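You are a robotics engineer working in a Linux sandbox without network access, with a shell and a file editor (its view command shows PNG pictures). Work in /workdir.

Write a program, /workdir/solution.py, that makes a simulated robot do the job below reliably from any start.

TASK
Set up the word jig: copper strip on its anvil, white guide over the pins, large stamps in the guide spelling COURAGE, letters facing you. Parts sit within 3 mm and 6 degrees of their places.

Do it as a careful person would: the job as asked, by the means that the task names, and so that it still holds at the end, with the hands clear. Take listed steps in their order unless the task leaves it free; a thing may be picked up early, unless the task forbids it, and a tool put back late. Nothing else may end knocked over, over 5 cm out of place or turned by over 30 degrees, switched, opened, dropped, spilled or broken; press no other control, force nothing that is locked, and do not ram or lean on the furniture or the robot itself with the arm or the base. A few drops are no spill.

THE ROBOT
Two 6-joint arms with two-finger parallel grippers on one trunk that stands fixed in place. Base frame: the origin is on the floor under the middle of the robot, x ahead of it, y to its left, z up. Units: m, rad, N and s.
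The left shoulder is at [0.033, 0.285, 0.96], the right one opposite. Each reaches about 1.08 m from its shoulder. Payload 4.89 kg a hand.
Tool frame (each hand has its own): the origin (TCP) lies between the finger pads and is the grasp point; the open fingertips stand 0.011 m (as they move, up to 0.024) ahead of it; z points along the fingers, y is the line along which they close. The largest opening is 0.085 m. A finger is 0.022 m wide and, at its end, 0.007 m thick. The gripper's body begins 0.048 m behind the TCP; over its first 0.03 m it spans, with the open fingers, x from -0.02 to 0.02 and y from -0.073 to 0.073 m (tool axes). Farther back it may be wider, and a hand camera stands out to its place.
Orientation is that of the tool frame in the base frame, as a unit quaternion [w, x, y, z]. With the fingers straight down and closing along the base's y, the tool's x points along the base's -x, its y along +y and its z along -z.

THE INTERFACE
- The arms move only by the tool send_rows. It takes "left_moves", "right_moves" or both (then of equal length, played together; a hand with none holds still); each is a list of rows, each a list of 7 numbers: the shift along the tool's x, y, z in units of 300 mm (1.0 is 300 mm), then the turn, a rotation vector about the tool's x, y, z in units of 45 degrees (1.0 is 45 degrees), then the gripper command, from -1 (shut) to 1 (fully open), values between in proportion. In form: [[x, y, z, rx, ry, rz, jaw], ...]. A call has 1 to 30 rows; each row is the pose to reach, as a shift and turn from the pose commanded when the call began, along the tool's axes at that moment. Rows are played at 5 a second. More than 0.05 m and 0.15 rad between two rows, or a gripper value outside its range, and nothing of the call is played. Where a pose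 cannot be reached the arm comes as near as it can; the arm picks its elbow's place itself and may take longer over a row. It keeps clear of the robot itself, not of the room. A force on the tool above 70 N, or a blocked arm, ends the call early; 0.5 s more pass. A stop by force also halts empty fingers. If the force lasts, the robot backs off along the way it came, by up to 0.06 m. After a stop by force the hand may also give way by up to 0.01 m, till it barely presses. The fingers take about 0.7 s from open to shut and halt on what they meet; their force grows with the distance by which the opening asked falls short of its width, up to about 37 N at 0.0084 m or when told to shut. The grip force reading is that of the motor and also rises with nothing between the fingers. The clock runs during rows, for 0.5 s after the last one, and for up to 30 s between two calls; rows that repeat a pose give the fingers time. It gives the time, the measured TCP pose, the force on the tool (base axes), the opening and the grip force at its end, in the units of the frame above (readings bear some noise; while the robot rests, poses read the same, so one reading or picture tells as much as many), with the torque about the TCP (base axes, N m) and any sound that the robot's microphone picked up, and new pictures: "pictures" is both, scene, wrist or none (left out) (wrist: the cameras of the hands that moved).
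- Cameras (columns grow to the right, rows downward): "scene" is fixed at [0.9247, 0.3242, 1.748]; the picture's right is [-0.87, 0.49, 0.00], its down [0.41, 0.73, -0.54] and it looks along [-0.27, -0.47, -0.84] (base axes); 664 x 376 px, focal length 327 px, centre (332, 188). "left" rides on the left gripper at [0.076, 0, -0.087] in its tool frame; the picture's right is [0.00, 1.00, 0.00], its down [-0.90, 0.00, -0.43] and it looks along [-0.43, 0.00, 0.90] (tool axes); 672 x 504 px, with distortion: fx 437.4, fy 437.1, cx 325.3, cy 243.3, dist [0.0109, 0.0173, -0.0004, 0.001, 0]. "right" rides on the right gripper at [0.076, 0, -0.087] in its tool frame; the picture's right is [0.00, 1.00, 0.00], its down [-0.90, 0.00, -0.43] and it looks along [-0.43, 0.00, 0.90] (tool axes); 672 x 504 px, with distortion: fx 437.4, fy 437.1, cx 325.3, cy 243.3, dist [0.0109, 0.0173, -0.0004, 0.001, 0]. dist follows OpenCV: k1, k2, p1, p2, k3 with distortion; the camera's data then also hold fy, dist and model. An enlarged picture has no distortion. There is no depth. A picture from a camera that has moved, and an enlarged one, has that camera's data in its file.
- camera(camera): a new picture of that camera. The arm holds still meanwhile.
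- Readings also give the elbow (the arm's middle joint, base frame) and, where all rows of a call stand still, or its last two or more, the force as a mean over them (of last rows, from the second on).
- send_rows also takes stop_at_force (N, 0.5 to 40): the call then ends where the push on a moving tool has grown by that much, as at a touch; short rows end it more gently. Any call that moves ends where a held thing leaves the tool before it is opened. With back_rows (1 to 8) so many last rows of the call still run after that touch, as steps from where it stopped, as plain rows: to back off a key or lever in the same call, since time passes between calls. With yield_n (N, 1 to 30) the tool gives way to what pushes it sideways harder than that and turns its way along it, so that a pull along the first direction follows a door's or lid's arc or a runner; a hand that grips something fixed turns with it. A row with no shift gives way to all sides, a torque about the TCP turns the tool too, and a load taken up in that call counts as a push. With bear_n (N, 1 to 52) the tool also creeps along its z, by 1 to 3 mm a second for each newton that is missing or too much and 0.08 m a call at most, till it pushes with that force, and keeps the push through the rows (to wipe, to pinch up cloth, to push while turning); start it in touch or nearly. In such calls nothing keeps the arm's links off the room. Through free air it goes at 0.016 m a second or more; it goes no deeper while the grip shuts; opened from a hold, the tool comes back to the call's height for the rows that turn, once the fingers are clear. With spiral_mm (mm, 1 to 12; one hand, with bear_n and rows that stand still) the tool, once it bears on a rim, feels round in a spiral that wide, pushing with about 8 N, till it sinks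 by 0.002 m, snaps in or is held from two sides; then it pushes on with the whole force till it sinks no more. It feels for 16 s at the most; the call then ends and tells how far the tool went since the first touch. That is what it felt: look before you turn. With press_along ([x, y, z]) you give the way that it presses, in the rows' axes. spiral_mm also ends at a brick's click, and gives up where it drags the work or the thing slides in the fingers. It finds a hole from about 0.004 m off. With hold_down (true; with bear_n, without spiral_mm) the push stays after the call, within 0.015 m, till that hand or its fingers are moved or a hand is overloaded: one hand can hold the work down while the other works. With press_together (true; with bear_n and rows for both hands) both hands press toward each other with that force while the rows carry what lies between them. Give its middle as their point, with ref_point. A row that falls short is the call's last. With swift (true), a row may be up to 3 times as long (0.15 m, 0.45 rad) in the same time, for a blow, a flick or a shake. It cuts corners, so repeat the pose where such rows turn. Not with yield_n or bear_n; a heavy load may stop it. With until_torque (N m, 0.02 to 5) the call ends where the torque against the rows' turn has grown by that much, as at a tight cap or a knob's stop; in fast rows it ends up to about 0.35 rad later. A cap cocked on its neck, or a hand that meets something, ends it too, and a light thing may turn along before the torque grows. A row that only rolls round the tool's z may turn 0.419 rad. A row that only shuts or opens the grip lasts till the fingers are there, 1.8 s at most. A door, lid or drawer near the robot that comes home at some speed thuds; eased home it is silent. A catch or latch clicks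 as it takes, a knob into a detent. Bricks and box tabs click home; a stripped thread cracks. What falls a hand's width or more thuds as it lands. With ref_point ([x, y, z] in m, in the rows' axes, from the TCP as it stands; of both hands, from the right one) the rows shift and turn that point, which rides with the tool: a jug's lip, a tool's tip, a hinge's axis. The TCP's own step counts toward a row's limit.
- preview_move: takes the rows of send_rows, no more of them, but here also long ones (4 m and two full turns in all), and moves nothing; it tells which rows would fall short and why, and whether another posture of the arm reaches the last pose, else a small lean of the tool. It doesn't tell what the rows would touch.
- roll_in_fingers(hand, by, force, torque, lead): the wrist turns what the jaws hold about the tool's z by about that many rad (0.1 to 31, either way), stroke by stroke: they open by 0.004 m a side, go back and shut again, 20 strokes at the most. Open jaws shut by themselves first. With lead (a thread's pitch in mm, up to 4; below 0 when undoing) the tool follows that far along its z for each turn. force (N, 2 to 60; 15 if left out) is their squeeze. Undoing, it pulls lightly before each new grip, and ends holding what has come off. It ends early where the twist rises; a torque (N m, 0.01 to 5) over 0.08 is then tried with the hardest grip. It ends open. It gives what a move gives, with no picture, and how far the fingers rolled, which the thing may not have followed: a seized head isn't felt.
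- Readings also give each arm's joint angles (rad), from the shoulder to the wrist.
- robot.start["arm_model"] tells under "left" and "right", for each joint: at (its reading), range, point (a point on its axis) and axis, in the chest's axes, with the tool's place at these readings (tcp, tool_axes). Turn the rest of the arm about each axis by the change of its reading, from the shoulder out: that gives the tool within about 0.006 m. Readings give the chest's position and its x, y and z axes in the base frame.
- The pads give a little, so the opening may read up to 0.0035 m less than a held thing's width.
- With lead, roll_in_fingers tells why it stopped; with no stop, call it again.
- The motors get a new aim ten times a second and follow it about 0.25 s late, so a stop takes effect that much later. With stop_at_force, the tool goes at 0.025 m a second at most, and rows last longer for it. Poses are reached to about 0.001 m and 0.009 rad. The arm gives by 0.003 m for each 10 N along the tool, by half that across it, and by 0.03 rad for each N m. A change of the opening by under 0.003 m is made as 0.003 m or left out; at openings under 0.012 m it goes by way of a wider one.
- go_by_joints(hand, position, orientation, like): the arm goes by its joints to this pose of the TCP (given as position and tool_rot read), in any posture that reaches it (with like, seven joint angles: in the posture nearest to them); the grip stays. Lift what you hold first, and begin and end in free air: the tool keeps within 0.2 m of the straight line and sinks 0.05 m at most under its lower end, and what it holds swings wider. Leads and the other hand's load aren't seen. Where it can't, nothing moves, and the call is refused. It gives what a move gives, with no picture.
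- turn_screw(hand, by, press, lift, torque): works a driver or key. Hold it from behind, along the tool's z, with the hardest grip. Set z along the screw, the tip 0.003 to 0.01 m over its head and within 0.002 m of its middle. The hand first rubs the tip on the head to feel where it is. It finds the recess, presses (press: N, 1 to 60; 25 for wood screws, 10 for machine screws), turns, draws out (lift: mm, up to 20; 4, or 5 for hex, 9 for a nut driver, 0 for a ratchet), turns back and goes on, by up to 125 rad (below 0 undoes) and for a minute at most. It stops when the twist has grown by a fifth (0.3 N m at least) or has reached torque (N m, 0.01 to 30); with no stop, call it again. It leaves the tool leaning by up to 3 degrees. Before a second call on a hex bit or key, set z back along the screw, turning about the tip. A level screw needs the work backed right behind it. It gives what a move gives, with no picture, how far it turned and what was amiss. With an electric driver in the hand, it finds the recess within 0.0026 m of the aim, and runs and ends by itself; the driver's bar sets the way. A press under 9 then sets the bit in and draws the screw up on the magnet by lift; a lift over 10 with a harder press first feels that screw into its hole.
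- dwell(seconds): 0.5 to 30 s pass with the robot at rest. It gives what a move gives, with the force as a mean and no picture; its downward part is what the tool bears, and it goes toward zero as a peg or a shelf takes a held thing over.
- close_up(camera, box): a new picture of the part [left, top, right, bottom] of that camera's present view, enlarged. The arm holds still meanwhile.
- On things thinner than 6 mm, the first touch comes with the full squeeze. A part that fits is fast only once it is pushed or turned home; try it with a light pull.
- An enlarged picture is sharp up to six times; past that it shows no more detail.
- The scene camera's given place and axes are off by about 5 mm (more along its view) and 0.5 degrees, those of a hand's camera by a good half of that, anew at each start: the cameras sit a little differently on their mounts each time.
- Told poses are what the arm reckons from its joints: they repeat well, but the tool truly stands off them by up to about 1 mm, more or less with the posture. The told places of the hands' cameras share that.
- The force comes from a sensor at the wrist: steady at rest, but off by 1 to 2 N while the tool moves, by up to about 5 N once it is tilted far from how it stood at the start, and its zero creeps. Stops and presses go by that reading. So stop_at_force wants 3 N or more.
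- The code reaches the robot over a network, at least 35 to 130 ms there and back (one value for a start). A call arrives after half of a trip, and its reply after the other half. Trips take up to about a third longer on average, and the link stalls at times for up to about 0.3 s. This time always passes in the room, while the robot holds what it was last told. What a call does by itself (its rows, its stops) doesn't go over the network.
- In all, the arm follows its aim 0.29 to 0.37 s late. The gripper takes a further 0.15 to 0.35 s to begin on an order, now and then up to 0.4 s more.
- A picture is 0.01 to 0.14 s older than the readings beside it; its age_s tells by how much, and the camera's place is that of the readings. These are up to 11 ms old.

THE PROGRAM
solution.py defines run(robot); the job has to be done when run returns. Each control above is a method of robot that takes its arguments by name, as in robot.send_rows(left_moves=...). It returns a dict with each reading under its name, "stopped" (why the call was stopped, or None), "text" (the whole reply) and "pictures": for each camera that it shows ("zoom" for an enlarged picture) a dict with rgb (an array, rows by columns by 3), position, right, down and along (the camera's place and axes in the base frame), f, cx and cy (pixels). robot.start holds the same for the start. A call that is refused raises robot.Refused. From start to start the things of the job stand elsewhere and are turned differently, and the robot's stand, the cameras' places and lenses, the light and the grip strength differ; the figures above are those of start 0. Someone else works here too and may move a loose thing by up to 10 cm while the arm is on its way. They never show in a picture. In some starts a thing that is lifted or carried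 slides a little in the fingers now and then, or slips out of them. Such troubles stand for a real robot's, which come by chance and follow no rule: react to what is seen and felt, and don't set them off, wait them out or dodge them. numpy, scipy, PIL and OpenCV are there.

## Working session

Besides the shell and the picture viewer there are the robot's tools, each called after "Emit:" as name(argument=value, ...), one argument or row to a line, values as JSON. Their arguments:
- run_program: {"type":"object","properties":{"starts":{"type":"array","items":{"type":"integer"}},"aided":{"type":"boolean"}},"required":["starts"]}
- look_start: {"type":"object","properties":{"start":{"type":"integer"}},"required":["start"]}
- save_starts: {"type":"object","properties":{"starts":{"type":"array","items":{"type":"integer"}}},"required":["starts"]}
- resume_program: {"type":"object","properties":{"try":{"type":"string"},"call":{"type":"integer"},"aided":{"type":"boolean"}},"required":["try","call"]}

Start 0 reads:
time: 0.0
left_position: [0.5903, 0.1794, 1.1313]
left_tool_rot: [0.0, 0.0, 1.0, 0.0]
left_ft_force: [0.0, 0.0, 0.0]
left_torque: [0.0, 0.0, 0.0]
left_gripper_width: 0.0851
left_finger_force: 0.0
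left_joint angles: [0.194, 0.176, 0.0, 1.408, 1.585, 1.571, 0.194]
left_elbow: [0.1321, 0.3989, 1.3781]
right_position: [0.3869, -0.6207, 1.0577]
right_tool_rot: [0.0, 0.0, 1.0, 0.0]
right_ft_force: [0.0, 0.0, 0.0]
right_torque: [0.0, 0.0, 0.0]
right_gripper_width: 0.0851
right_finger_force: 0.1
right_joint angles: [-0.908, -0.304, 0.0, 2.042, 1.74, 1.571, -0.908]
right_elbow: [-0.013, -0.3159, 1.366]
chest position: [-0.0, -0.0002, 0.96]
chest axes: [[1.0, -0.0002, 0.0], [0.0002, 1.0, 0.0], [0.0, 0.0, 1.0]]
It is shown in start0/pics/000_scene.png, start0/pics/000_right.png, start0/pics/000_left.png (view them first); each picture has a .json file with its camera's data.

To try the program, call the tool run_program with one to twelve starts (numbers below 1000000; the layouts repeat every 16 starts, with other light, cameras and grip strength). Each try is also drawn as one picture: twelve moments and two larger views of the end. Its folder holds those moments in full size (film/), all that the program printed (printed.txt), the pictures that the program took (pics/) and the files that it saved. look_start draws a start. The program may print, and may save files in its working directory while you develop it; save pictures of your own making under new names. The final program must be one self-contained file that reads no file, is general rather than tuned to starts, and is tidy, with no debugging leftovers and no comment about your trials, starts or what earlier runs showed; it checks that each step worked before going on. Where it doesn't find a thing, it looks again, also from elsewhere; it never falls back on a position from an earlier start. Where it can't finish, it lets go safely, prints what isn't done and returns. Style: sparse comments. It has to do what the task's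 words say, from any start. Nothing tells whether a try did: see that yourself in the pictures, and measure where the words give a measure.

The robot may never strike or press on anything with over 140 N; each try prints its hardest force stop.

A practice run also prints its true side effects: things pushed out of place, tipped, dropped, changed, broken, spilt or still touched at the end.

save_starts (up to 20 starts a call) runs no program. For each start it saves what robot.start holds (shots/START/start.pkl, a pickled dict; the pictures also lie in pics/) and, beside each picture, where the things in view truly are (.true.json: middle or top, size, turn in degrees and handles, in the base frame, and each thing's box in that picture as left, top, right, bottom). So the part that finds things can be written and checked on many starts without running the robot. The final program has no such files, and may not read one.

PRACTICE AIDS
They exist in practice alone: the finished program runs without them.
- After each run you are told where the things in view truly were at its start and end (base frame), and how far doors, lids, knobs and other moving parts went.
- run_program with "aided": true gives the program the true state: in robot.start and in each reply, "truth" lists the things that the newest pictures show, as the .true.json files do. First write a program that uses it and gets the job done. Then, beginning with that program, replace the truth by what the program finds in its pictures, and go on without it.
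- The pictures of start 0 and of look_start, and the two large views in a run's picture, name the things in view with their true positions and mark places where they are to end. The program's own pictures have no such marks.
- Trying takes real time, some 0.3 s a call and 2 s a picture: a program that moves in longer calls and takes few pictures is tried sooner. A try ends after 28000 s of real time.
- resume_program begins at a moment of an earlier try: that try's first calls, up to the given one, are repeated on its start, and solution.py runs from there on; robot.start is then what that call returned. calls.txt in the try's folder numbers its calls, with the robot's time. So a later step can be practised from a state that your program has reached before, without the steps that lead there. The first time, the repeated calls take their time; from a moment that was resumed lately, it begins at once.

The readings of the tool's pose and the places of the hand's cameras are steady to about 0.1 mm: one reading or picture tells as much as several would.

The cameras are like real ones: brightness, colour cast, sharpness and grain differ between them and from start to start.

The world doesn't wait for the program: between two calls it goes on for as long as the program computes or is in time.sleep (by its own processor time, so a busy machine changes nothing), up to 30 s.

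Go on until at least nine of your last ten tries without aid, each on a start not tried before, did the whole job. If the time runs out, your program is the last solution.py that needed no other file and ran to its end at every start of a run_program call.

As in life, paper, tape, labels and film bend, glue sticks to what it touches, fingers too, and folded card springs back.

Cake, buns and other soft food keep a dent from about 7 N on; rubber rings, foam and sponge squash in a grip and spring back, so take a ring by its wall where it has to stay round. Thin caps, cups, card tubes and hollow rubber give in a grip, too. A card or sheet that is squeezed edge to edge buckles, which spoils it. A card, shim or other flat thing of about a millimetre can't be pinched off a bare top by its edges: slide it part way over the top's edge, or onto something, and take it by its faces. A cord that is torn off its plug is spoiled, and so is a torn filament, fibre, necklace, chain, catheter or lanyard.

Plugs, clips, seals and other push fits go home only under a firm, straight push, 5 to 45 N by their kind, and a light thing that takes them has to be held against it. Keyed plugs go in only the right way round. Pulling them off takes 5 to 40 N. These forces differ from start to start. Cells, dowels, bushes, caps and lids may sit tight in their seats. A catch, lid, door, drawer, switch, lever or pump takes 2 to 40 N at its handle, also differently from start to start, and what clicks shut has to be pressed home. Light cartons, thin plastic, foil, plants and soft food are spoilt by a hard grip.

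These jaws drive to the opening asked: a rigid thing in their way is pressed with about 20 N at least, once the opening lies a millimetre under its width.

```bash
cd /workdir; ls -laR . | head -50; cat start0/pics/*.json
```

```text
.:
total 16
drwxr-xr-x  4 agent agent 4096 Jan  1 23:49 .
drwxr-xr-x 22 root  root  4096 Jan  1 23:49 ..
drwxr-xr-x  2 agent agent 4096 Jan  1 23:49 pics
drwxr-xr-x  3 agent agent 4096 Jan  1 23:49 start0

./pics:
total 8
drwxr-xr-x 2 agent agent 4096 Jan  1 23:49 .
drwxr-xr-x 4 agent agent 4096 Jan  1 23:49 ..

./start0:
total 12
drwxr-xr-x 3 agent agent 4096 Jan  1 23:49 .
drwxr-xr-x 4 agent agent 4096 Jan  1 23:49 ..
drwxr-xr-x 2 agent agent 4096 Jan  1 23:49 pics

./start0/pics:
total 1164
drwxr-xr-x 2 agent agent   4096 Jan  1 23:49 .
drwxr-xr-x 3 agent agent   4096 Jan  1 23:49 ..
-rw-r--r-- 1 agent agent    273 Jan  1  1970 000_left.json
-rw-r--r-- 1 agent agent 423554 Jan  1  1970 000_left.png
-rw-r--r-- 1 agent agent    272 Jan  1  1970 000_right.json
-rw-r--r-- 1 agent agent 358399 Jan  1  1970 000_right.png
-rw-r--r-- 1 agent agent    195 Jan  1  1970 000_scene.json
-rw-r--r-- 1 agent agent 382236 Jan  1  1970 000_scene.png
{"position": [0.5142, 0.1789, 1.2173], "right": [-0.0001, 1.0, 0.0012], "down": [0.9023, -0.0004, 0.4309], "along": [0.4309, 0.0011, -0.9023], "f": 437.4, "cx": 325.3, "cy": 243.3, "fy": 437.1, "dist": [0.0109, 0.0173, -0.0004, 0.001, 0], "model": "radial", "age_s": 0.056}{"position": [0.3108, -0.6212, 1.1437], "right": [-0.0007, 1.0, 0.001], "down": [0.9026, 0.0001, 0.4306], "along": [0.4306, 0.0011, -0.9026], "f": 437.4, "cx": 325.3, "cy": 243.3, "fy": 437.1, "dist": [0.0109, 0.0173, -0.0004, 0.001, 0], "model": "radial", "age_s": 0.026}{"position": [0.9247, 0.3242, 1.748], "right": [-0.8708, 0.4916, 0.0], "down":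 [0.4131, 0.7318, -0.542], "along": [-0.2664, -0.472, -0.8404], "f": 327.0, "cx": 332.0, "cy": 188.0, "age_s": 0.048}
```

View /workdir/start0/pics/000_scene.png

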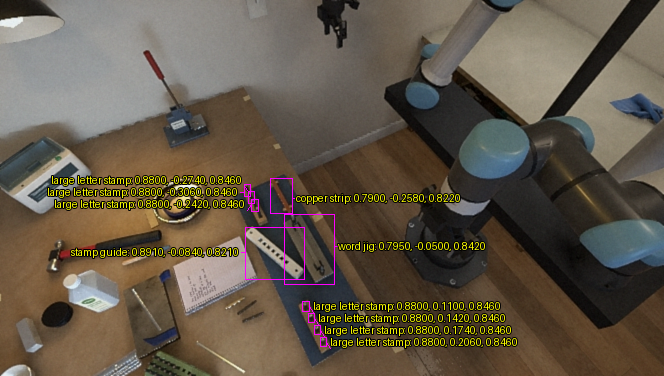

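View /workdir/start0/pics/000_right.png

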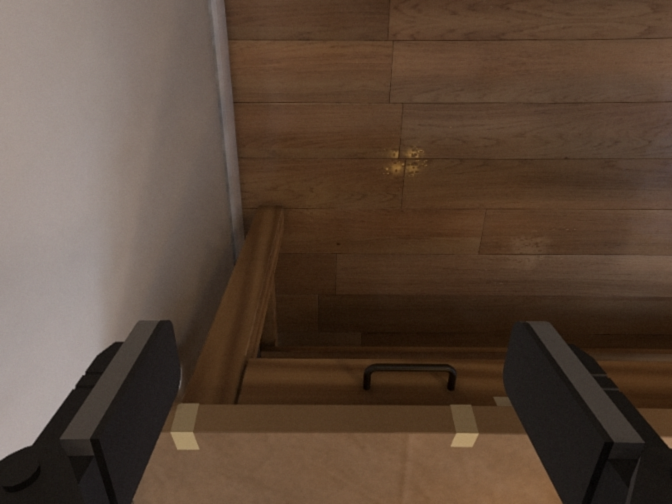

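View /workdir/start0/pics/000_left.png

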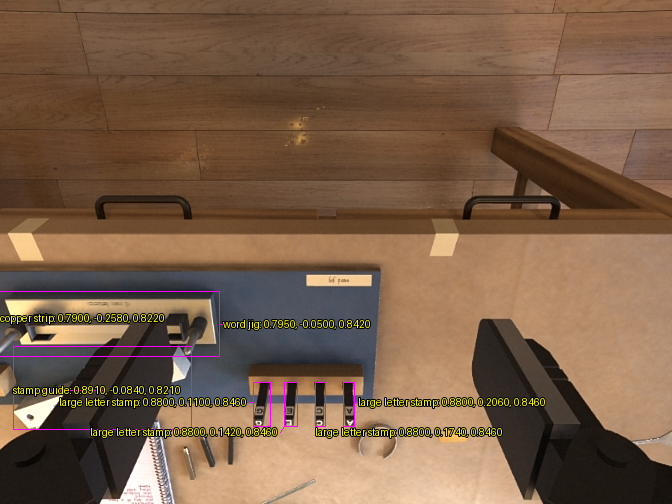

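Emit:
save_starts(
  starts=[0,1,2,3,4,5,6,7,8,9,10,11,12,13,14,15],
)

```text
shots/0: start.pkl, pics/000_scene.true.json, pics/000_right.true.json, pics/000_left.true.json
shots/1: start.pkl, pics/000_scene.true.json, pics/000_right.true.json, pics/000_left.true.json
shots/2: start.pkl, pics/000_scene.true.json, pics/000_right.true.json, pics/000_left.true.json
shots/3: start.pkl, pics/000_scene.true.json, pics/000_right.true.json, pics/000_left.true.json
shots/4: start.pkl, pics/000_scene.true.json, pics/000_right.true.json, pics/000_left.true.json
shots/5: start.pkl, pics/000_scene.true.json, pics/000_right.true.json, pics/000_left.true.json
shots/6: start.pkl, pics/000_scene.true.json, pics/000_right.true.json, pics/000_left.true.json
shots/7: start.pkl, pics/000_scene.true.json, pics/000_right.true.json, pics/000_left.true.json
shots/8: start.pkl, pics/000_scene.true.json, pics/000_right.true.json, pics/000_left.true.json
shots/9: start.pkl, pics/000_scene.true.json, pics/000_right.true.json, pics/000_left.true.json
shots/10: start.pkl, pics/000_scene.true.json, pics/000_right.true.json, pics/000_left.true.json
shots/11: start.pkl, pics/000_scene.true.json, pics/000_right.true.json, pics/000_left.true.json
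shots/12: start.pkl, pics/000_scene.true.json, pics/000_right.true.json, pics/000_left.true.json
shots/13: start.pkl, pics/000_scene.true.json, pics/000_right.true.json, pics/000_left.true.json
shots/14: start.pkl, pics/000_scene.true.json, pics/000_right.true.json, pics/000_left.true.json
shots/15: start.pkl, pics/000_scene.true.json, pics/000_right.true.json, pics/000_left.true.json
```

Emit:
look_start(
  start=1,
)

```text
time: 0.0
left_position: [0.6659, 0.4291, 1.0612]
left_tool_rot: [0.0, 0.0, 1.0, 0.0]
left_ft_force: [0.0, 0.0, 0.0]
left_torque: [0.0, 0.0, 0.0]
left_gripper_width: 0.0852
left_finger_force: 0.0
left_joint angles: [-0.237, 0.25, 0.0, 1.497, 1.747, 1.571, -0.237]
left_elbow: [0.1638, 0.4379, 1.372]
right_position: [0.5837, -0.1851, 1.0882]
right_tool_rot: [0.0, 0.0, 1.0, 0.0]
right_ft_force: [0.0, 0.0, 0.0]
right_torque: [0.0, 0.0, 0.0]
right_gripper_width: 0.0852
right_finger_force: 0.0
right_joint angles: [0.187, 0.164, 0.0, 1.532, 1.696, 1.571, 0.187]
right_elbow: [0.1268, -0.3999, 1.3791]
chest position: [-0.0001, 0.0, 0.9598]
chest axes: [[1.0, -0.0002, 0.0], [0.0002, 1.0, 0.0], [0.0, 0.0, 1.0]]
pictures: runs/002_start1/pics/000_scene.png, runs/002_start1/pics/000_right.png, runs/002_start1/pics/000_left.png
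```

```bash
cd /workdir; for s in 0 1; do for c in scene left right; do echo == $s $c; cat shots/$s/pics/000_$c.true.json; echo; done; done; python3 -c "
import pickle
d=pickle.load(open('shots/0/start.pkl','rb'))
for k,v in d.items():
    if k!='pictures': print(k,':',v)
print({k:list(v.keys()) for k,v in d['pictures'].items()})
"; nproc; free -g; python3 -c "import cv2,scipy,numpy,sys;print(cv2.__version__,scipy.__version__,numpy.__version__,sys.version)"; pip list 2>/dev/null
```

```text
== 0 scene
{"time_s": 0.0, "things": [{"name": "copper strip", "centre": [0.79, -0.258, 0.822], "size": [0.152, 0.013, 0.002], "yaw": -90.0, "tilt": 0, "foot_top_z": [0.821, 0.823], "box": [270, 178, 292, 213]}, {"name": "stamp guide", "centre": [0.891, -0.084, 0.821], "size": [0.212, 0.03, 0.024], "yaw": 111.0, "tilt": 0, "foot_top_z": [0.809, 0.833], "box": [245, 227, 304, 279]}, {"name": "large letter stamp", "centre": [0.88, 0.174, 0.846], "size": [0.01, 0.01, 0.075], "yaw": -90.0, "tilt": 0, "foot_top_z": [0.809, 0.884], "box": [314, 325, 320, 334]}, {"name": "large letter stamp", "centre": [0.88, -0.242, 0.846], "size": [0.01, 0.01, 0.075], "yaw": -90.0, "tilt": 0, "foot_top_z": [0.809, 0.884], "box": [251, 199, 258, 211]}, {"name": "large letter stamp", "centre": [0.88, -0.306, 0.846], "size": [0.01, 0.01, 0.075], "yaw": -90.0, "tilt": 0, "foot_top_z": [0.809, 0.884], "box": [244, 184, 250, 196]}, {"name": "large letter stamp", "centre": [0.88, -0.274, 0.846], "size": [0.01, 0.01, 0.075], "yaw": -90.0, "tilt": 0, "foot_top_z": [0.809, 0.884], "box": [248, 191, 254, 203]}, {"name": "large letter stamp", "centre": [0.88, 0.206, 0.846], "size": [0.01, 0.01, 0.075], "yaw": -90.0, "tilt": 0, "foot_top_z": [0.809, 0.884], "box": [320, 337, 326, 346]}, {"name": "large letter stamp",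 "centre": [0.88, 0.11, 0.846], "size": [0.01, 0.01, 0.075], "yaw": -90.0, "tilt": 0, "foot_top_z": [0.809, 0.884], "box": [302, 301, 309, 311]}, {"name": "large letter stamp", "centre": [0.88, 0.142, 0.846], "size": [0.01, 0.01, 0.075], "yaw": -90.0, "tilt": 0, "foot_top_z": [0.809, 0.884], "box": [308, 313, 314, 322]}, {"name": "word jig", "centre": [0.795, -0.05, 0.842], "size": [0.216, 0.06, 0.067], "yaw": -90.0, "tilt": 0, "foot_top_z": [0.809, 0.876], "box": [284, 214, 334, 284]}]}
== 0 left
{"time_s": 0.0, "things": [{"name": "copper strip", "centre": [0.79, -0.258, 0.822], "size": [0.152, 0.013, 0.002], "yaw": -90.0, "tilt": 0, "foot_top_z": [0.821, 0.823], "box": [-26, 312, -8, 323]}, {"name": "stamp guide", "centre": [0.891, -0.084, 0.821], "size": [0.212, 0.03, 0.024], "yaw": 111.0, "tilt": 0, "foot_top_z": [0.809, 0.833], "box": [13, 346, 191, 429]}, {"name": "large letter stamp", "centre": [0.88, 0.174, 0.846], "size": [0.01, 0.01, 0.075], "yaw": -90.0, "tilt": 0, "foot_top_z": [0.809, 0.884], "box": [315, 382, 325, 426]}, {"name": "large letter stamp", "centre": [0.88, -0.242, 0.846], "size": [0.01, 0.01, 0.075], "yaw": -90.0, "tilt": 0, "foot_top_z": [0.809, 0.884]}, {"name": "large letter stamp", "centre": [0.88, -0.306, 0.846], "size": [0.01, 0.01, 0.075], "yaw": -90.0, "tilt": 0, "foot_top_z": [0.809, 0.884]}, {"name": "large letter stamp", "centre": [0.88, -0.274, 0.846], "size": [0.01, 0.01, 0.075], "yaw": -90.0, "tilt": 0, "foot_top_z": [0.809, 0.884]}, {"name": "large letter stamp", "centre": [0.88, 0.206, 0.846], "size": [0.01, 0.01, 0.075], "yaw": -90.0, "tilt": 0, "foot_top_z": [0.809, 0.884], "box": [343, 382, 354, 426]}, {"name": "large letter stamp", "centre": [0.88, 0.11, 0.846], "size": [0.01, 0.01, 0.075], "yaw": -90.0, "tilt": 0, "foot_top_z":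 [0.809, 0.884], "box": [253, 382, 270, 426]}, {"name": "large letter stamp", "centre": [0.88, 0.142, 0.846], "size": [0.01, 0.01, 0.075], "yaw": -90.0, "tilt": 0, "foot_top_z": [0.809, 0.884], "box": [284, 382, 297, 426]}, {"name": "word jig", "centre": [0.795, -0.05, 0.842], "size": [0.216, 0.06, 0.067], "yaw": -90.0, "tilt": 0, "foot_top_z": [0.809, 0.876], "box": [-10, 291, 219, 356]}]}
== 0 right
{"time_s": 0.0, "things": [{"name": "copper strip", "centre": [0.79, -0.258, 0.822], "size": [0.152, 0.013, 0.002], "yaw": -90.0, "tilt": 0, "foot_top_z": [0.821, 0.823]}, {"name": "stamp guide", "centre": [0.891, -0.084, 0.821], "size": [0.212, 0.03, 0.024], "yaw": 111.0, "tilt": 0, "foot_top_z": [0.809, 0.833]}, {"name": "large letter stamp", "centre": [0.88, 0.174, 0.846], "size": [0.01, 0.01, 0.075], "yaw": -90.0, "tilt": 0, "foot_top_z": [0.809, 0.884]}, {"name": "large letter stamp", "centre": [0.88, -0.242, 0.846], "size": [0.01, 0.01, 0.075], "yaw": -90.0, "tilt": 0, "foot_top_z": [0.809, 0.884]}, {"name": "large letter stamp", "centre": [0.88, -0.306, 0.846], "size": [0.01, 0.01, 0.075], "yaw": -90.0, "tilt": 0, "foot_top_z": [0.809, 0.884]}, {"name": "large letter stamp", "centre": [0.88, -0.274, 0.846], "size": [0.01, 0.01, 0.075], "yaw": -90.0, "tilt": 0, "foot_top_z": [0.809, 0.884]}, {"name": "large letter stamp", "centre": [0.88, 0.206, 0.846], "size": [0.01, 0.01, 0.075], "yaw": -90.0, "tilt": 0, "foot_top_z": [0.809, 0.884]}, {"name": "large letter stamp", "centre": [0.88, 0.11, 0.846], "size": [0.01, 0.01, 0.075], "yaw": -90.0, "tilt": 0, "foot_top_z": [0.809, 0.884]}, {"name": "large letter stamp", "centre": [0.88, 0.142, 0.846], "size": [0.01, 0.01, 0.075], "yaw": -90.0, "tilt": 0, "foot_top_z": [0.809, 0.884]}, {"name": "word jig", "centre": [0.795, -0.05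, 0.842], "size": [0.216, 0.06, 0.067], "yaw": -90.0, "tilt": 0, "foot_top_z": [0.809, 0.876]}]}
== 1 scene
{"time_s": 0.0, "things": [{"name": "copper strip", "centre": [0.79, -0.158, 0.822], "size": [0.152, 0.013, 0.002], "yaw": -90.0, "tilt": 0, "foot_top_z": [0.821, 0.823], "box": [301, 275, 342, 344]}, {"name": "stamp guide", "centre": [0.895, 0.05, 0.821], "size": [0.212, 0.03, 0.024], "yaw": -90.0, "tilt": 0, "foot_top_z": [0.809, 0.833], "box": [385, 207, 431, 292]}, {"name": "large letter stamp", "centre": [0.88, 0.274, 0.846], "size": [0.01, 0.01, 0.075], "yaw": -90.0, "tilt": 0, "foot_top_z": [0.809, 0.884], "box": [433, 157, 439, 176]}, {"name": "large letter stamp", "centre": [0.88, -0.142, 0.846], "size": [0.01, 0.01, 0.075], "yaw": -90.0, "tilt": 0, "foot_top_z": [0.809, 0.884], "box": [366, 302, 375, 322]}, {"name": "large letter stamp", "centre": [0.88, -0.206, 0.846], "size": [0.01, 0.01, 0.075], "yaw": -90.0, "tilt": 0, "foot_top_z": [0.809, 0.884], "box": [352, 334, 361, 354]}, {"name": "large letter stamp", "centre": [0.88, -0.174, 0.846], "size": [0.01, 0.01, 0.075], "yaw": -90.0, "tilt": 0, "foot_top_z": [0.809, 0.884], "box": [359, 318, 369, 338]}, {"name": "large letter stamp", "centre": [0.88, 0.306, 0.846], "size": [0.01, 0.01, 0.075], "yaw": -90.0, "tilt": 0, "foot_top_z": [0.809, 0.884], "box": [436, 149, 443, 168]}, {"name": "large letter stamp", "centre": [0.88, 0.21, 0.846], "size": [0.01, 0.01, 0.075], "yaw": -90.0, "tilt": 0, "foot_top_z": [0.809, 0.884], "box": [422, 174, 432, 194]}, {"name": "large letter stamp", "centre": [0.88, 0.242, 0.846], "size": [0.01, 0.01, 0.075], "yaw": -90.0, "tilt": 0, "foot_top_z": [0.809, 0.884], "box": [429, 166, 435, 185]}, {"name": "spare letter stamp", "centre": [0.88, -0.11, 0.846], "size": [0.01, 0.01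, 0.075], "yaw": -90.0, "tilt": 0, "foot_top_z": [0.809, 0.884], "box": [373, 288, 382, 307]}, {"name": "word jig", "centre": [0.795, 0.05, 0.842], "size": [0.216, 0.06, 0.067], "yaw": -90.0, "tilt": 0, "foot_top_z": [0.809, 0.876], "box": [334, 185, 395, 276]}, {"name": "brass key tag", "centre": [0.995, 0.45, 0.801], "size": [0.038, 0.022, 0.001], "yaw": -85.0, "tilt": 0, "foot_top_z": [0.8, 0.801], "box": [485, 148, 494, 159]}, {"name": "finished cuff bracelet", "centre": [1.002, 0.35, 0.803], "size": [0.059, 0.05, 0.006], "yaw": -10.0, "tilt": 0, "foot_top_z": [0.8, 0.806], "box": [473, 169, 499, 187]}, {"name": "blue work board", "centre": [0.835, 0.05, 0.815], "size": [0.58, 0.19, 0.031], "yaw": -90.0, "tilt": 0, "foot_top_z": [0.8, 0.831], "box": [279, 148, 456, 376]}]}
== 1 left
{"time_s": 0.0, "things": [{"name": "copper strip", "centre": [0.79, -0.158, 0.822], "size": [0.152, 0.013, 0.002], "yaw": -90.0, "tilt": 0, "foot_top_z": [0.821, 0.823]}, {"name": "stamp guide", "centre": [0.895, 0.05, 0.821], "size": [0.212, 0.03, 0.024], "yaw": -90.0, "tilt": 0, "foot_top_z": [0.809, 0.833], "box": [-27, 359, 54, 402]}, {"name": "large letter stamp", "centre": [0.88, 0.274, 0.846], "size": [0.01, 0.01, 0.075], "yaw": -90.0, "tilt": 0, "foot_top_z": [0.809, 0.884]}, {"name": "large letter stamp", "centre": [0.88, -0.142, 0.846], "size": [0.01, 0.01, 0.075], "yaw": -90.0, "tilt": 0, "foot_top_z": [0.809, 0.884]}, {"name": "large letter stamp", "centre": [0.88, -0.206, 0.846], "size": [0.01, 0.01, 0.075], "yaw": -90.0, "tilt": 0, "foot_top_z": [0.809, 0.884]}, {"name": "large letter stamp", "centre": [0.88, -0.174, 0.846], "size": [0.01, 0.01, 0.075], "yaw": -90.0, "tilt": 0, "foot_top_z": [0.809, 0.884]}, {"name": "large letter stamp", "centre": [0.88, 0.306, 0.846], "size":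 [0.01, 0.01, 0.075], "yaw": -90.0, "tilt": 0, "foot_top_z": [0.809, 0.884], "box": [170, 370, 201, 424]}, {"name": "large letter stamp", "centre": [0.88, 0.21, 0.846], "size": [0.01, 0.01, 0.075], "yaw": -90.0, "tilt": 0, "foot_top_z": [0.809, 0.884]}, {"name": "large letter stamp", "centre": [0.88, 0.242, 0.846], "size": [0.01, 0.01, 0.075], "yaw": -90.0, "tilt": 0, "foot_top_z": [0.809, 0.884]}, {"name": "spare letter stamp", "centre": [0.88, -0.11, 0.846], "size": [0.01, 0.01, 0.075], "yaw": -90.0, "tilt": 0, "foot_top_z": [0.809, 0.884]}, {"name": "word jig", "centre": [0.795, 0.05, 0.842], "size": [0.216, 0.06, 0.067], "yaw": -90.0, "tilt": 0, "foot_top_z": [0.809, 0.876], "box": [-26, 256, 32, 323]}, {"name": "brass key tag", "centre": [0.995, 0.45, 0.801], "size": [0.038, 0.022, 0.001], "yaw": -85.0, "tilt": 0, "foot_top_z": [0.8, 0.801], "box": [325, 428, 360, 444]}, {"name": "finished cuff bracelet", "centre": [1.002, 0.35, 0.803], "size": [0.059, 0.05, 0.006], "yaw": -10.0, "tilt": 0, "foot_top_z": [0.8, 0.806], "box": [230, 420, 277, 464]}, {"name": "blue work board", "centre": [0.835, 0.05, 0.815], "size": [0.58, 0.19, 0.031], "yaw": -90.0, "tilt": 0, "foot_top_z": [0.8, 0.831], "box": [-27, 225, 239, 399]}]}
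== 1 right
{"time_s": 0.0, "things": [{"name": "copper strip", "centre": [0.79, -0.158, 0.822], "size": [0.152, 0.013, 0.002], "yaw": -90.0, "tilt": 0, "foot_top_z": [0.821, 0.823], "box": [279, 340, 430, 352]}, {"name": "stamp guide", "centre": [0.895, 0.05, 0.821], "size": [0.212, 0.03, 0.024], "yaw": -90.0, "tilt": 0, "foot_top_z": [0.809, 0.833], "box": [441, 403, 652, 442]}, {"name": "large letter stamp", "centre": [0.88, 0.274, 0.846], "size": [0.01, 0.01, 0.075], "yaw": -90.0, "tilt": 0, "foot_top_z": [0.809, 0.884]}, {"name": "large letter stamp", "centre": [0.88, -0.142, 0.846], "size": [0.01, 0.01, 0.075], "yaw": -90.0, "tilt": 0, "foot_top_z": [0.809, 0.884], "box": [363, 414, 378, 465]}, {"name": "large letter stamp", "centre": [0.88, -0.206, 0.846], "size": [0.01, 0.01, 0.075], "yaw": -90.0, "tilt": 0, "foot_top_z": [0.809, 0.884], "box": [301, 414, 314, 465]}, {"name": "large letter stamp", "centre": [0.88, -0.174, 0.846], "size": [0.01, 0.01, 0.075], "yaw": -90.0, "tilt": 0, "foot_top_z": [0.809, 0.884], "box": [334, 414, 344, 465]}, {"name": "large letter stamp", "centre": [0.88, 0.306, 0.846], "size": [0.01, 0.01, 0.075], "yaw": -90.0, "tilt": 0, "foot_top_z": [0.809, 0.884]}, {"name": "large letter stamp", "centre": [0.88, 0.21, 0.846], "size": [0.01, 0.01, 0.075], "yaw": -90.0, "tilt": 0, "foot_top_z": [0.809, 0.884]}, {"name": "large letter stamp", "centre": [0.88, 0.242, 0.846], "size": [0.01, 0.01, 0.075], "yaw": -90.0, "tilt": 0, "foot_top_z": [0.809, 0.884]}, {"name": "spare letter stamp", "centre": [0.88, -0.11, 0.846], "size": [0.01, 0.01, 0.075], "yaw": -90.0, "tilt": 0, "foot_top_z": [0.809, 0.884], "box": [392, 414, 412, 465]}, {"name": "word jig", "centre": [0.795, 0.05, 0.842], "size": [0.216, 0.06, 0.067], "yaw": -90.0, "tilt": 0, "foot_top_z":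 [0.809, 0.876], "box": [448, 318, 679, 393]}, {"name": "brass key tag", "centre": [0.995, 0.45, 0.801], "size": [0.038, 0.022, 0.001], "yaw": -85.0, "tilt": 0, "foot_top_z": [0.8, 0.801]}, {"name": "finished cuff bracelet", "centre": [1.002, 0.35, 0.803], "size": [0.059, 0.05, 0.006], "yaw": -10.0, "tilt": 0, "foot_top_z": [0.8, 0.806]}, {"name": "blue work board", "centre": [0.835, 0.05, 0.815], "size": [0.58, 0.19, 0.031], "yaw": -90.0, "tilt": 0, "foot_top_z": [0.8, 0.831], "box": [272, 292, 680, 438]}]}
stopped : None
text : time: 0.0
left_position: [0.5903, 0.1794, 1.1313]
left_tool_rot: [0.0, 0.0, 1.0, 0.0]
left_ft_force: [0.0, 0.0, 0.0]
left_torque: [0.0, 0.0, 0.0]
left_gripper_width: 0.0851
left_finger_force: 0.0
left_joint angles: [0.194, 0.176, 0.0, 1.408, 1.585, 1.571, 0.194]
left_elbow: [0.1321, 0.3989, 1.3781]
right_position: [0.3869, -0.6207, 1.0577]
right_tool_rot: [0.0, 0.0, 1.0, 0.0]
right_ft_force: [0.0, 0.0, 0.0]
right_torque: [0.0, 0.0, 0.0]
right_gripper_width: 0.0851
right_finger_force: 0.1
right_joint angles: [-0.908, -0.304, 0.0, 2.042, 1.74, 1.571, -0.908]
right_elbow: [-0.013, -0.3159, 1.366]
chest position: [-0.0, -0.0002, 0.96]
chest axes: [[1.0, -0.0002, 0.0], [0.0002, 1.0, 0.0], [0.0, 0.0, 1.0]]
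time : 0.0
left_position : [0.5903, 0.1794, 1.1313]
left_tool_rot : [0.0, 0.0, 1.0, 0.0]
left_ft_force : [0.0, 0.0, 0.0]
left_torque : [0.0, 0.0, 0.0]
left_gripper_width : 0.0851
left_finger_force : 0.0
left_joint angles : [0.194, 0.176, 0.0, 1.408, 1.585, 1.571, 0.194]
left_elbow : [0.1321, 0.3989, 1.3781]
right_position : [0.3869, -0.6207, 1.0577]
right_tool_rot : [0.0, 0.0, 1.0, 0.0]
right_ft_force : [0.0, 0.0, 0.0]
right_torque : [0.0, 0.0, 0.0]
right_gripper_width : 0.0851
right_finger_force : 0.1
right_joint angles : [-0.908, -0.304, 0.0, 2.042, 1.74, 1.571, -0.908]
right_elbow : [-0.013, -0.3159, 1.366]
chest position : [-0.0, -0.0002, 0.96]
chest axes : [[1.0, -0.0002, 0.0], [0.0002, 1.0, 0.0], [0.0, 0.0, 1.0]]
arm_model : {'left': {'at': [0.19373, 0.1761, 0.0, 1.40813, 1.58458, 1.5708, 0.19321], 'range': [[-2.96706, 2.96706], [-1.65806, 1.95477], [0.0, 0.0], [0.03491, 2.86234], [-1.15192, 4.76475], [-2.96706, 2.96706], [-3.05433, 3.05433]], 'point': [[0.06, 0.42, 0.0], [0.0334, 0.2846, 0.0], [0.0334, 0.2846, 0.0], [0.1317, 0.3988, 0.4184], [0.5164, 0.3233, 0.4132], [0.4919, 0.1987, 0.4131], [0.5901, 0.1795, 0.3132]], 'axis': [[0.0, 0.0, -1.0], [0.1925, 0.9813, 0.0], [0.0, 0.0, 0.0], [0.1925, 0.9813, 0.0], [-0.1925, -0.9813, 0.0], [0.9813, -0.1925, 0.0004], [-0.0004, 0.0, 1.0]], 'slides': [False, False, False, False, False, False, False], 'tcp': [0.5901, 0.1795, 0.1711], 'tool_axes': [[-1.0, 0.0005, -0.0004], [0.0005, 1.0, 0.0], [0.0004, 0.0, -1.0]]}, 'right': {'at': [-0.9067, -0.30299, 0.0, 2.04273, 1.73974, 1.5708, -0.90687], 'range': [[-2.96706, 2.96706], [-1.65806, 1.95477], [0.0, 0.0], [0.03491, 2.86234], [-1.15192, 4.76475], [-2.96706, 2.96706], [-3.05433, 3.05433]], 'point': [[0.06, -0.42, 0.0], [0.1687, -0.335, 0.0], [0.1687, -0.335, 0.0], [-0.0126, -0.3158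, 0.4056], [0.2255, -0.6202, 0.3397], [0.3255, -0.5419, 0.3397], [0.3872, -0.6206, 0.2397]], 'axis': [[0.0, 0.0, 1.0], [0.7875, 0.6163, 0.0], [0.0, 0.0, 0.0], [0.7875, 0.6163, 0.0], [-0.7875, -0.6163, 0.0], [-0.6163, 0.7875, 0.0001], [0.0, 0.0001, -1.0]], 'slides': [False, False, False, False, False, False, False], 'tcp': [0.3872, -0.6206, 0.0976], 'tool_axes': [[-1.0, -0.0001, 0.0], [-0.0001, 1.0, 0.0001], [0.0, 0.0001, -1.0]]}}
{'scene': ['position', 'right', 'down', 'along', 'f', 'cx', 'cy', 'age_s', 'rgb'], 'right': ['position', 'right', 'down', 'along', 'f', 'cx', 'cy', 'fy', 'dist', 'model', 'age_s', 'rgb'], 'left': ['position', 'right', 'down', 'along', 'f', 'cx', 'cy', 'fy', 'dist', 'model', 'age_s', 'rgb']}
2
               total        used        free      shared  buff/cache   available
Mem:               3           0           3           0           0           3
Swap:              0           0           0
4.12.0 1.16.1 2.3.5 3.13.15 (main, Aug  5 2026, 12:25:43) [GCC 15.3.0]
```

View /workdir/runs/002_start1/pics/000_scene.png

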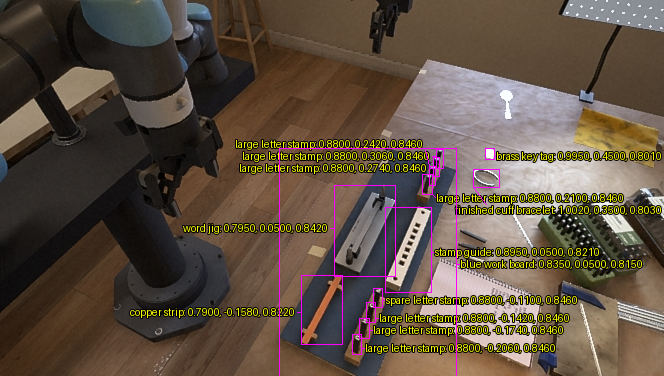

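View /workdir/runs/002_start1/pics/000_right.png

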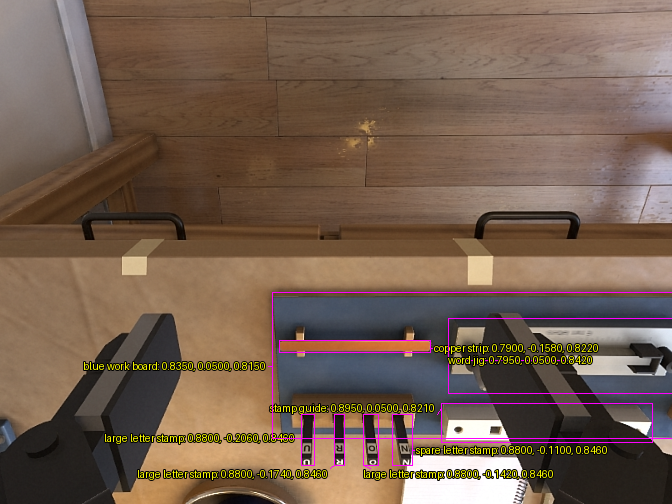

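```bash
cd /workdir; python3 -c "
import json,pickle
for s in range(16):
    d=pickle.load(open(f'shots/{s}/start.pkl','rb'))
    print('==',s,d['left_position'],d['right_position'],d['left_tool_rot'],d['right_tool_rot'],d['chest position'],d['pictures']['scene']['position'], d['pictures']['scene']['f'], d['pictures']['left']['f'], d['pictures']['right']['f'])
    seen=set()
    for c in ['scene','left','right']:
        t=json.load(open(f'shots/{s}/pics/000_{c}.true.json'))
        for o in t['things']:
            k=(o['name'],tuple(o['centre']))
            if k in seen: continue
            seen.add(k)
            print('  ',o['name'],o['centre'],o['size'],o['yaw'],o['tilt'],{k:v for k,v in o.items() if k not in ('name','centre','size','yaw','tilt','box','foot_top_z')})
"
```

```text
== 0 [0.5903, 0.1794, 1.1313] [0.3869, -0.6207, 1.0577] [0.0, 0.0, 1.0, 0.0] [0.0, 0.0, 1.0, 0.0] [-0.0, -0.0002, 0.96] [0.9247 0.3242 1.748 ] 327.0 437.4 437.4
   copper strip [0.79, -0.258, 0.822] [0.152, 0.013, 0.002] -90.0 0 {}
   stamp guide [0.891, -0.084, 0.821] [0.212, 0.03, 0.024] 111.0 0 {}
   large letter stamp [0.88, 0.174, 0.846] [0.01, 0.01, 0.075] -90.0 0 {}
   large letter stamp [0.88, -0.242, 0.846] [0.01, 0.01, 0.075] -90.0 0 {}
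   large letter stamp [0.88, -0.306, 0.846] [0.01, 0.01, 0.075] -90.0 0 {}
   large letter stamp [0.88, -0.274, 0.846] [0.01, 0.01, 0.075] -90.0 0 {}
   large letter stamp [0.88, 0.206, 0.846] [0.01, 0.01, 0.075] -90.0 0 {}
   large letter stamp [0.88, 0.11, 0.846] [0.01, 0.01, 0.075] -90.0 0 {}
   large letter stamp [0.88, 0.142, 0.846] [0.01, 0.01, 0.075] -90.0 0 {}
   word jig [0.795, -0.05, 0.842] [0.216, 0.06, 0.067] -90.0 0 {}
== 1 [0.6659, 0.4291, 1.0612] [0.5837, -0.1851, 1.0882] [0.0, 0.0, 1.0, 0.0] [0.0, 0.0, 1.0, 0.0] [-0.0001, 0.0, 0.9598] [ 0.9515 -0.4704  1.5538] 402.1 437.4 437.4
   copper strip [0.79, -0.158, 0.822] [0.152, 0.013, 0.002] -90.0 0 {}
   stamp guide [0.895, 0.05, 0.821] [0.212, 0.03, 0.024] -90.0 0 {}
   large letter stamp [0.88, 0.274, 0.846] [0.01, 0.01, 0.075] -90.0 0 {}
   large letter stamp [0.88, -0.142, 0.846] [0.01, 0.01, 0.075] -90.0 0 {}
   large letter stamp [0.88, -0.206, 0.846] [0.01, 0.01, 0.075] -90.0 0 {}
   large letter stamp [0.88, -0.174, 0.846] [0.01, 0.01, 0.075] -90.0 0 {}
   large letter stamp [0.88, 0.306, 0.846] [0.01, 0.01, 0.075] -90.0 0 {}
   large letter stamp [0.88, 0.21, 0.846] [0.01, 0.01, 0.075] -90.0 0 {}
   large letter stamp [0.88, 0.242, 0.846] [0.01, 0.01, 0.075] -90.0 0 {}
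   spare letter stamp [0.88, -0.11, 0.846] [0.01, 0.01, 0.075] -90.0 0 {}
   word jig [0.795, 0.05, 0.842] [0.216, 0.06, 0.067] -90.0 0 {}
   brass key tag [0.995, 0.45, 0.801] [0.038, 0.022, 0.001] -85.0 0 {}
   finished cuff bracelet [1.002, 0.35, 0.803] [0.059, 0.05, 0.006] -10.0 0 {}
   blue work board [0.835, 0.05, 0.815] [0.58, 0.19, 0.031] -90.0 0 {}
== 2 [0.4997, 0.254, 1.0738] [0.5663, -0.199, 1.1242] [0.0, 0.0, 1.0, 0.0] [0.0, 0.001, 1.0, 0.0] [0.0001, 0.0001, 0.96] [ 1.1653 -0.1933  1.4488] 495.6 437.4 437.4
   copper strip [0.64, -0.158, 0.822] [0.152, 0.013, 0.002] -90.0 0 {}
   stamp guide [0.573, -0.055, 0.816] [0.212, 0.03, 0.024] 91.0 19 {}
   large letter stamp [0.73, 0.274, 0.846] [0.01, 0.01, 0.075] -90.0 0 {}
   large letter stamp [0.73, -0.142, 0.846] [0.01, 0.01, 0.075] -90.0 0 {}
   large letter stamp [0.73, -0.206, 0.846] [0.01, 0.01, 0.075] -90.0 0 {}
   large letter stamp [0.73, -0.174, 0.846] [0.01, 0.01, 0.075] -90.0 0 {}
   large letter stamp [0.73, 0.306, 0.846] [0.01, 0.01, 0.075] -90.0 0 {}
   large letter stamp [0.73, 0.21, 0.846] [0.01, 0.01, 0.075] -90.0 0 {}
   large letter stamp [0.73, 0.242, 0.846] [0.01, 0.01, 0.075] -90.0 0 {}
   spare letter stamp [0.73, -0.11, 0.846] [0.01, 0.01, 0.075] -90.0 0 {}
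   word jig [0.645, 0.05, 0.842] [0.216, 0.06, 0.067] -90.0 0 {}
   blue work board [0.685, 0.05, 0.815] [0.58, 0.19, 0.031] -90.0 0 {}
== 3 [0.5992, 0.2647, 1.0612] [0.505, -0.2436, 1.1611] [0.0, 0.0, 1.0, 0.0] [0.0, 0.0, 1.0, 0.0] [0.0, 0.0001, 0.9599] [0.7299 0.5547 1.5371] 441.8 437.4 437.4
   copper strip [0.79, -0.258, 0.822] [0.152, 0.013, 0.002] -90.0 0 {}
   stamp guide [0.895, -0.05, 0.821] [0.212, 0.03, 0.024] -90.0 0 {}
   large letter stamp [0.88, 0.174, 0.846] [0.01, 0.01, 0.075] -90.0 0 {}
   large letter stamp [0.88, -0.242, 0.846] [0.01, 0.01, 0.075] -90.0 0 {}
   large letter stamp [0.88, -0.306, 0.846] [0.01, 0.01, 0.075] -90.0 0 {}
   large letter stamp [0.88, -0.274, 0.846] [0.01, 0.01, 0.075] -90.0 0 {}
   large letter stamp [0.88, 0.206, 0.846] [0.01, 0.01, 0.075] -90.0 0 {}
   large letter stamp [0.88, 0.11, 0.846] [0.01, 0.01, 0.075] -90.0 0 {}
   large letter stamp [0.88, 0.142, 0.846] [0.01, 0.01, 0.075] -90.0 0 {}
   word jig [0.795, -0.05, 0.842] [0.216, 0.06, 0.067] -90.0 0 {}
== 4 [0.6056, 0.2746, 1.1599] [0.507, -0.2386, 1.1563] [0.0, 0.0, 1.0, 0.0] [0.0, 0.0, 1.0, 0.0] [-0.0, 0.0001, 0.9601] [ 1.0591 -0.3582  1.6461] 389.5 437.4 437.4
   copper strip [0.74, -0.258, 0.822] [0.152, 0.013, 0.002] -90.0 0 {}
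   stamp guide [0.895, 0.107, 0.818] [0.212, 0.03, 0.024] 100.0 11 {}
   large letter stamp [0.83, 0.174, 0.846] [0.01, 0.01, 0.075] -90.0 0 {}
   large letter stamp [0.83, -0.242, 0.846] [0.01, 0.01, 0.075] -90.0 0 {}
   large letter stamp [0.83, -0.306, 0.846] [0.01, 0.01, 0.075] -90.0 0 {}
   large letter stamp [0.83, -0.274, 0.846] [0.01, 0.01, 0.075] -90.0 0 {}
   large letter stamp [0.83, 0.206, 0.846] [0.01, 0.01, 0.075] -90.0 0 {}
   large letter stamp [0.83, 0.11, 0.846] [0.01, 0.01, 0.075] -90.0 0 {}
   large letter stamp [0.83, 0.142, 0.846] [0.01, 0.01, 0.075] -90.0 0 {}
   spare letter stamp [0.83, -0.21, 0.846] [0.01, 0.01, 0.075] -90.0 0 {}
== 5 [0.6474, 0.3786, 1.1224] [0.5703, -0.2182, 1.0646] [0.0, 0.0, 1.0, 0.0] [0.0, -0.001, 1.0, 0.001] [-0.0002, -0.0, 0.9601] [1.2312 0.22   1.4913] 516.5 437.4 437.4
   copper strip [0.69, -0.158, 0.822] [0.152, 0.013, 0.002] -90.0 0 {}
   stamp guide [0.626, -0.115, 0.817] [0.212, 0.03, 0.024] -88.0 24 {}
   large letter stamp [0.78, 0.274, 0.846] [0.01, 0.01, 0.075] -90.0 0 {}
   large letter stamp [0.78, -0.142, 0.846] [0.01, 0.01, 0.075] -90.0 0 {}
   large letter stamp [0.78, -0.206, 0.846] [0.01, 0.01, 0.075] -90.0 0 {}
   large letter stamp [0.78, -0.174, 0.846] [0.01, 0.01, 0.075] -90.0 0 {}
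   large letter stamp [0.78, 0.306, 0.846] [0.01, 0.01, 0.075] -90.0 0 {}
   large letter stamp [0.78, 0.21, 0.846] [0.01, 0.01, 0.075] -90.0 0 {}
   large letter stamp [0.78, 0.242, 0.846] [0.01, 0.01, 0.075] -90.0 0 {}
   spare letter stamp [0.78, -0.11, 0.846] [0.01, 0.01, 0.075] -90.0 0 {}
   word jig [0.695, 0.05, 0.842] [0.216, 0.06, 0.067] -90.0 0 {}
   finished cuff bracelet [0.902, 0.35, 0.803] [0.059, 0.05, 0.006] -10.0 0 {}
   blue work board [0.735, 0.05, 0.815] [0.58, 0.19, 0.031] -90.0 0 {}
   brass key tag [0.895, 0.45, 0.801] [0.038, 0.022, 0.001] -85.0 0 {}
== 6 [0.519, 0.3033, 1.0557] [0.5247, -0.1985, 1.1396] [0.0, -0.001, 1.0, 0.0] [0.0, 0.001, 1.0, 0.0] [-0.0, 0.0, 0.96] [1.2557 0.0979 1.5313] 508.6 437.4 437.4
   copper strip [0.74, -0.208, 0.822] [0.152, 0.013, 0.002] -90.0 0 {}
   stamp guide [0.845, 0.0, 0.821] [0.212, 0.03, 0.024] -90.0 0 {}
   large letter stamp [0.83, 0.224, 0.846] [0.01, 0.01, 0.075] -90.0 0 {}
   large letter stamp [0.83, -0.192, 0.846] [0.01, 0.01, 0.075] -90.0 0 {}
   large letter stamp [0.83, -0.256, 0.846] [0.01, 0.01, 0.075] -90.0 0 {}
   large letter stamp [0.83, -0.224, 0.846] [0.01, 0.01, 0.075] -90.0 0 {}
   large letter stamp [0.83, 0.256, 0.846] [0.01, 0.01, 0.075] -90.0 0 {}
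   large letter stamp [0.83, 0.16, 0.846] [0.01, 0.01, 0.075] -90.0 0 {}
   large letter stamp [0.83, 0.192, 0.846] [0.01, 0.01, 0.075] -90.0 0 {}
   spare letter stamp [0.83, -0.16, 0.846] [0.01, 0.01, 0.075] -90.0 0 {}
   word jig [0.745, 0.0, 0.842] [0.216, 0.06, 0.067] -90.0 0 {}
== 7 [0.6359, 0.43, 1.0795] [0.5466, -0.1234, 1.1111] [0.0, 0.0, 1.0, 0.0] [0.0, 0.0, 1.0, 0.0] [0.0002, -0.0, 0.9601] [ 0.8949 -0.414   1.5726] 390.3 437.4 437.4
   copper strip [0.79, -0.108, 0.822] [0.152, 0.013, 0.002] -90.0 0 {}
   stamp guide [0.895, 0.1, 0.821] [0.212, 0.03, 0.024] -90.0 0 {}
   large letter stamp [0.88, 0.324, 0.846] [0.01, 0.01, 0.075] -90.0 0 {}
   large letter stamp [0.88, -0.092, 0.846] [0.01, 0.01, 0.075] -90.0 0 {}
   large letter stamp [0.88, -0.156, 0.846] [0.01, 0.01, 0.075] -90.0 0 {}
   large letter stamp [0.88, -0.124, 0.846] [0.01, 0.01, 0.075] -90.0 0 {}
   large letter stamp [0.88, 0.356, 0.846] [0.01, 0.01, 0.075] -90.0 0 {}
   large letter stamp [0.88, 0.26, 0.846] [0.01, 0.01, 0.075] -90.0 0 {}
   large letter stamp [0.88, 0.292, 0.846] [0.01, 0.01, 0.075] -90.0 0 {}
   spare letter stamp [0.88, -0.06, 0.846] [0.01, 0.01, 0.075] -90.0 0 {}
   word jig [0.795, 0.1, 0.842] [0.216, 0.06, 0.067] -90.0 0 {}
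== 8 [0.5955, 0.2925, 1.095] [0.5495, -0.109, 1.0708] [0.0, 0.0, 1.0, 0.0] [0.0, 0.0, 1.0, 0.001] [-0.0001, -0.0, 0.9599] [1.2354 0.3466 1.3813] 492.6 437.4 437.4
   copper strip [0.69, -0.158, 0.822] [0.152, 0.013, 0.002] -90.0 0 {}
   stamp guide [0.795, 0.05, 0.821] [0.212, 0.03, 0.024] -90.0 0 {}
   large letter stamp [0.78, 0.274, 0.846] [0.01, 0.01, 0.075] -90.0 0 {}
   large letter stamp [0.78, -0.142, 0.846] [0.01, 0.01, 0.075] -90.0 0 {}
   large letter stamp [0.78, -0.206, 0.846] [0.01, 0.01, 0.075] -90.0 0 {}
   large letter stamp [0.78, -0.174, 0.846] [0.01, 0.01, 0.075] -90.0 0 {}
   large letter stamp [0.78, 0.306, 0.846] [0.01, 0.01, 0.075] -90.0 0 {}
   large letter stamp [0.78, 0.21, 0.846] [0.01, 0.01, 0.075] -90.0 0 {}
   large letter stamp [0.78, 0.242, 0.846] [0.01, 0.01, 0.075] -90.0 0 {}
   spare letter stamp [0.78, -0.11, 0.846] [0.01, 0.01, 0.075] -90.0 0 {}
   word jig [0.695, 0.05, 0.842] [0.216, 0.06, 0.067] -90.0 0 {}
   blue work board [0.735, 0.05, 0.815] [0.58, 0.19, 0.031] -90.0 0 {}
   finished cuff bracelet [0.902, 0.35, 0.803] [0.059, 0.05, 0.006] -10.0 0 {}
   brass key tag [0.895, 0.45, 0.801] [0.038, 0.022, 0.001] -85.0 0 {}
== 9 [0.6688, 0.3197, 1.0805] [0.6099, -0.2477, 1.0866] [0.0, 0.0, 1.0, 0.0] [0.0, 0.0, 1.0, 0.0] [0.0, 0.0001, 0.9601] [ 0.6233 -0.5166  1.6429] 392.2 437.4 437.4
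   copper strip [0.69, -0.258, 0.822] [0.152, 0.013, 0.002] -90.0 0 {}
   stamp guide [0.795, -0.05, 0.821] [0.212, 0.03, 0.024] -90.0 0 {}
   large letter stamp [0.78, 0.174, 0.846] [0.01, 0.01, 0.075] -90.0 0 {}
   large letter stamp [0.78, -0.242, 0.846] [0.01, 0.01, 0.075] -90.0 0 {}
   large letter stamp [0.78, -0.306, 0.846] [0.01, 0.01, 0.075] -90.0 0 {}
   large letter stamp [0.78, -0.274, 0.846] [0.01, 0.01, 0.075] -90.0 0 {}
   large letter stamp [0.78, 0.206, 0.846] [0.01, 0.01, 0.075] -90.0 0 {}
   large letter stamp [0.78, 0.11, 0.846] [0.01, 0.01, 0.075] -90.0 0 {}
   large letter stamp [0.78, 0.142, 0.846] [0.01, 0.01, 0.075] -90.0 0 {}
   spare letter stamp [0.78, -0.21, 0.846] [0.01, 0.01, 0.075] -90.0 0 {}
   word jig [0.695, -0.05, 0.842] [0.216, 0.06, 0.067] -90.0 0 {}
   brass key tag [0.895, 0.35, 0.801] [0.038, 0.022, 0.001] -85.0 0 {}
   blue work board [0.735, -0.05, 0.815] [0.58, 0.19, 0.031] -90.0 0 {}
   finished cuff bracelet [0.902, 0.25, 0.803] [0.059, 0.05, 0.006] -10.0 0 {}Traceback (most recent call last):
  File "<string>", line 13, in <module>
    print('  ',o['name'],o['centre'],o['size'],o['yaw'],o['tilt'],{k:v for k,v in o.items() if k not in ('name','centre','size','yaw','tilt','box','foot_top_z')})
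                                     ~^^^^^^^^
KeyError: 'size'
```

```bash
cd /workdir; mkdir -p tmp; python3 -c "
import pickle,cv2,numpy as np
for g in range(2):
  ims=[pickle.load(open(f'shots/{s}/start.pkl','rb'))['pictures']['scene']['rgb'] for s in range(g*8,g*8+8)]
  m=np.vstack([np.hstack(ims[i*2:i*2+2]) for i in range(4)])
  cv2.imwrite(f'tmp/scenes{g}.png',m[...,::-1])
"
```

```text
(no output)
```

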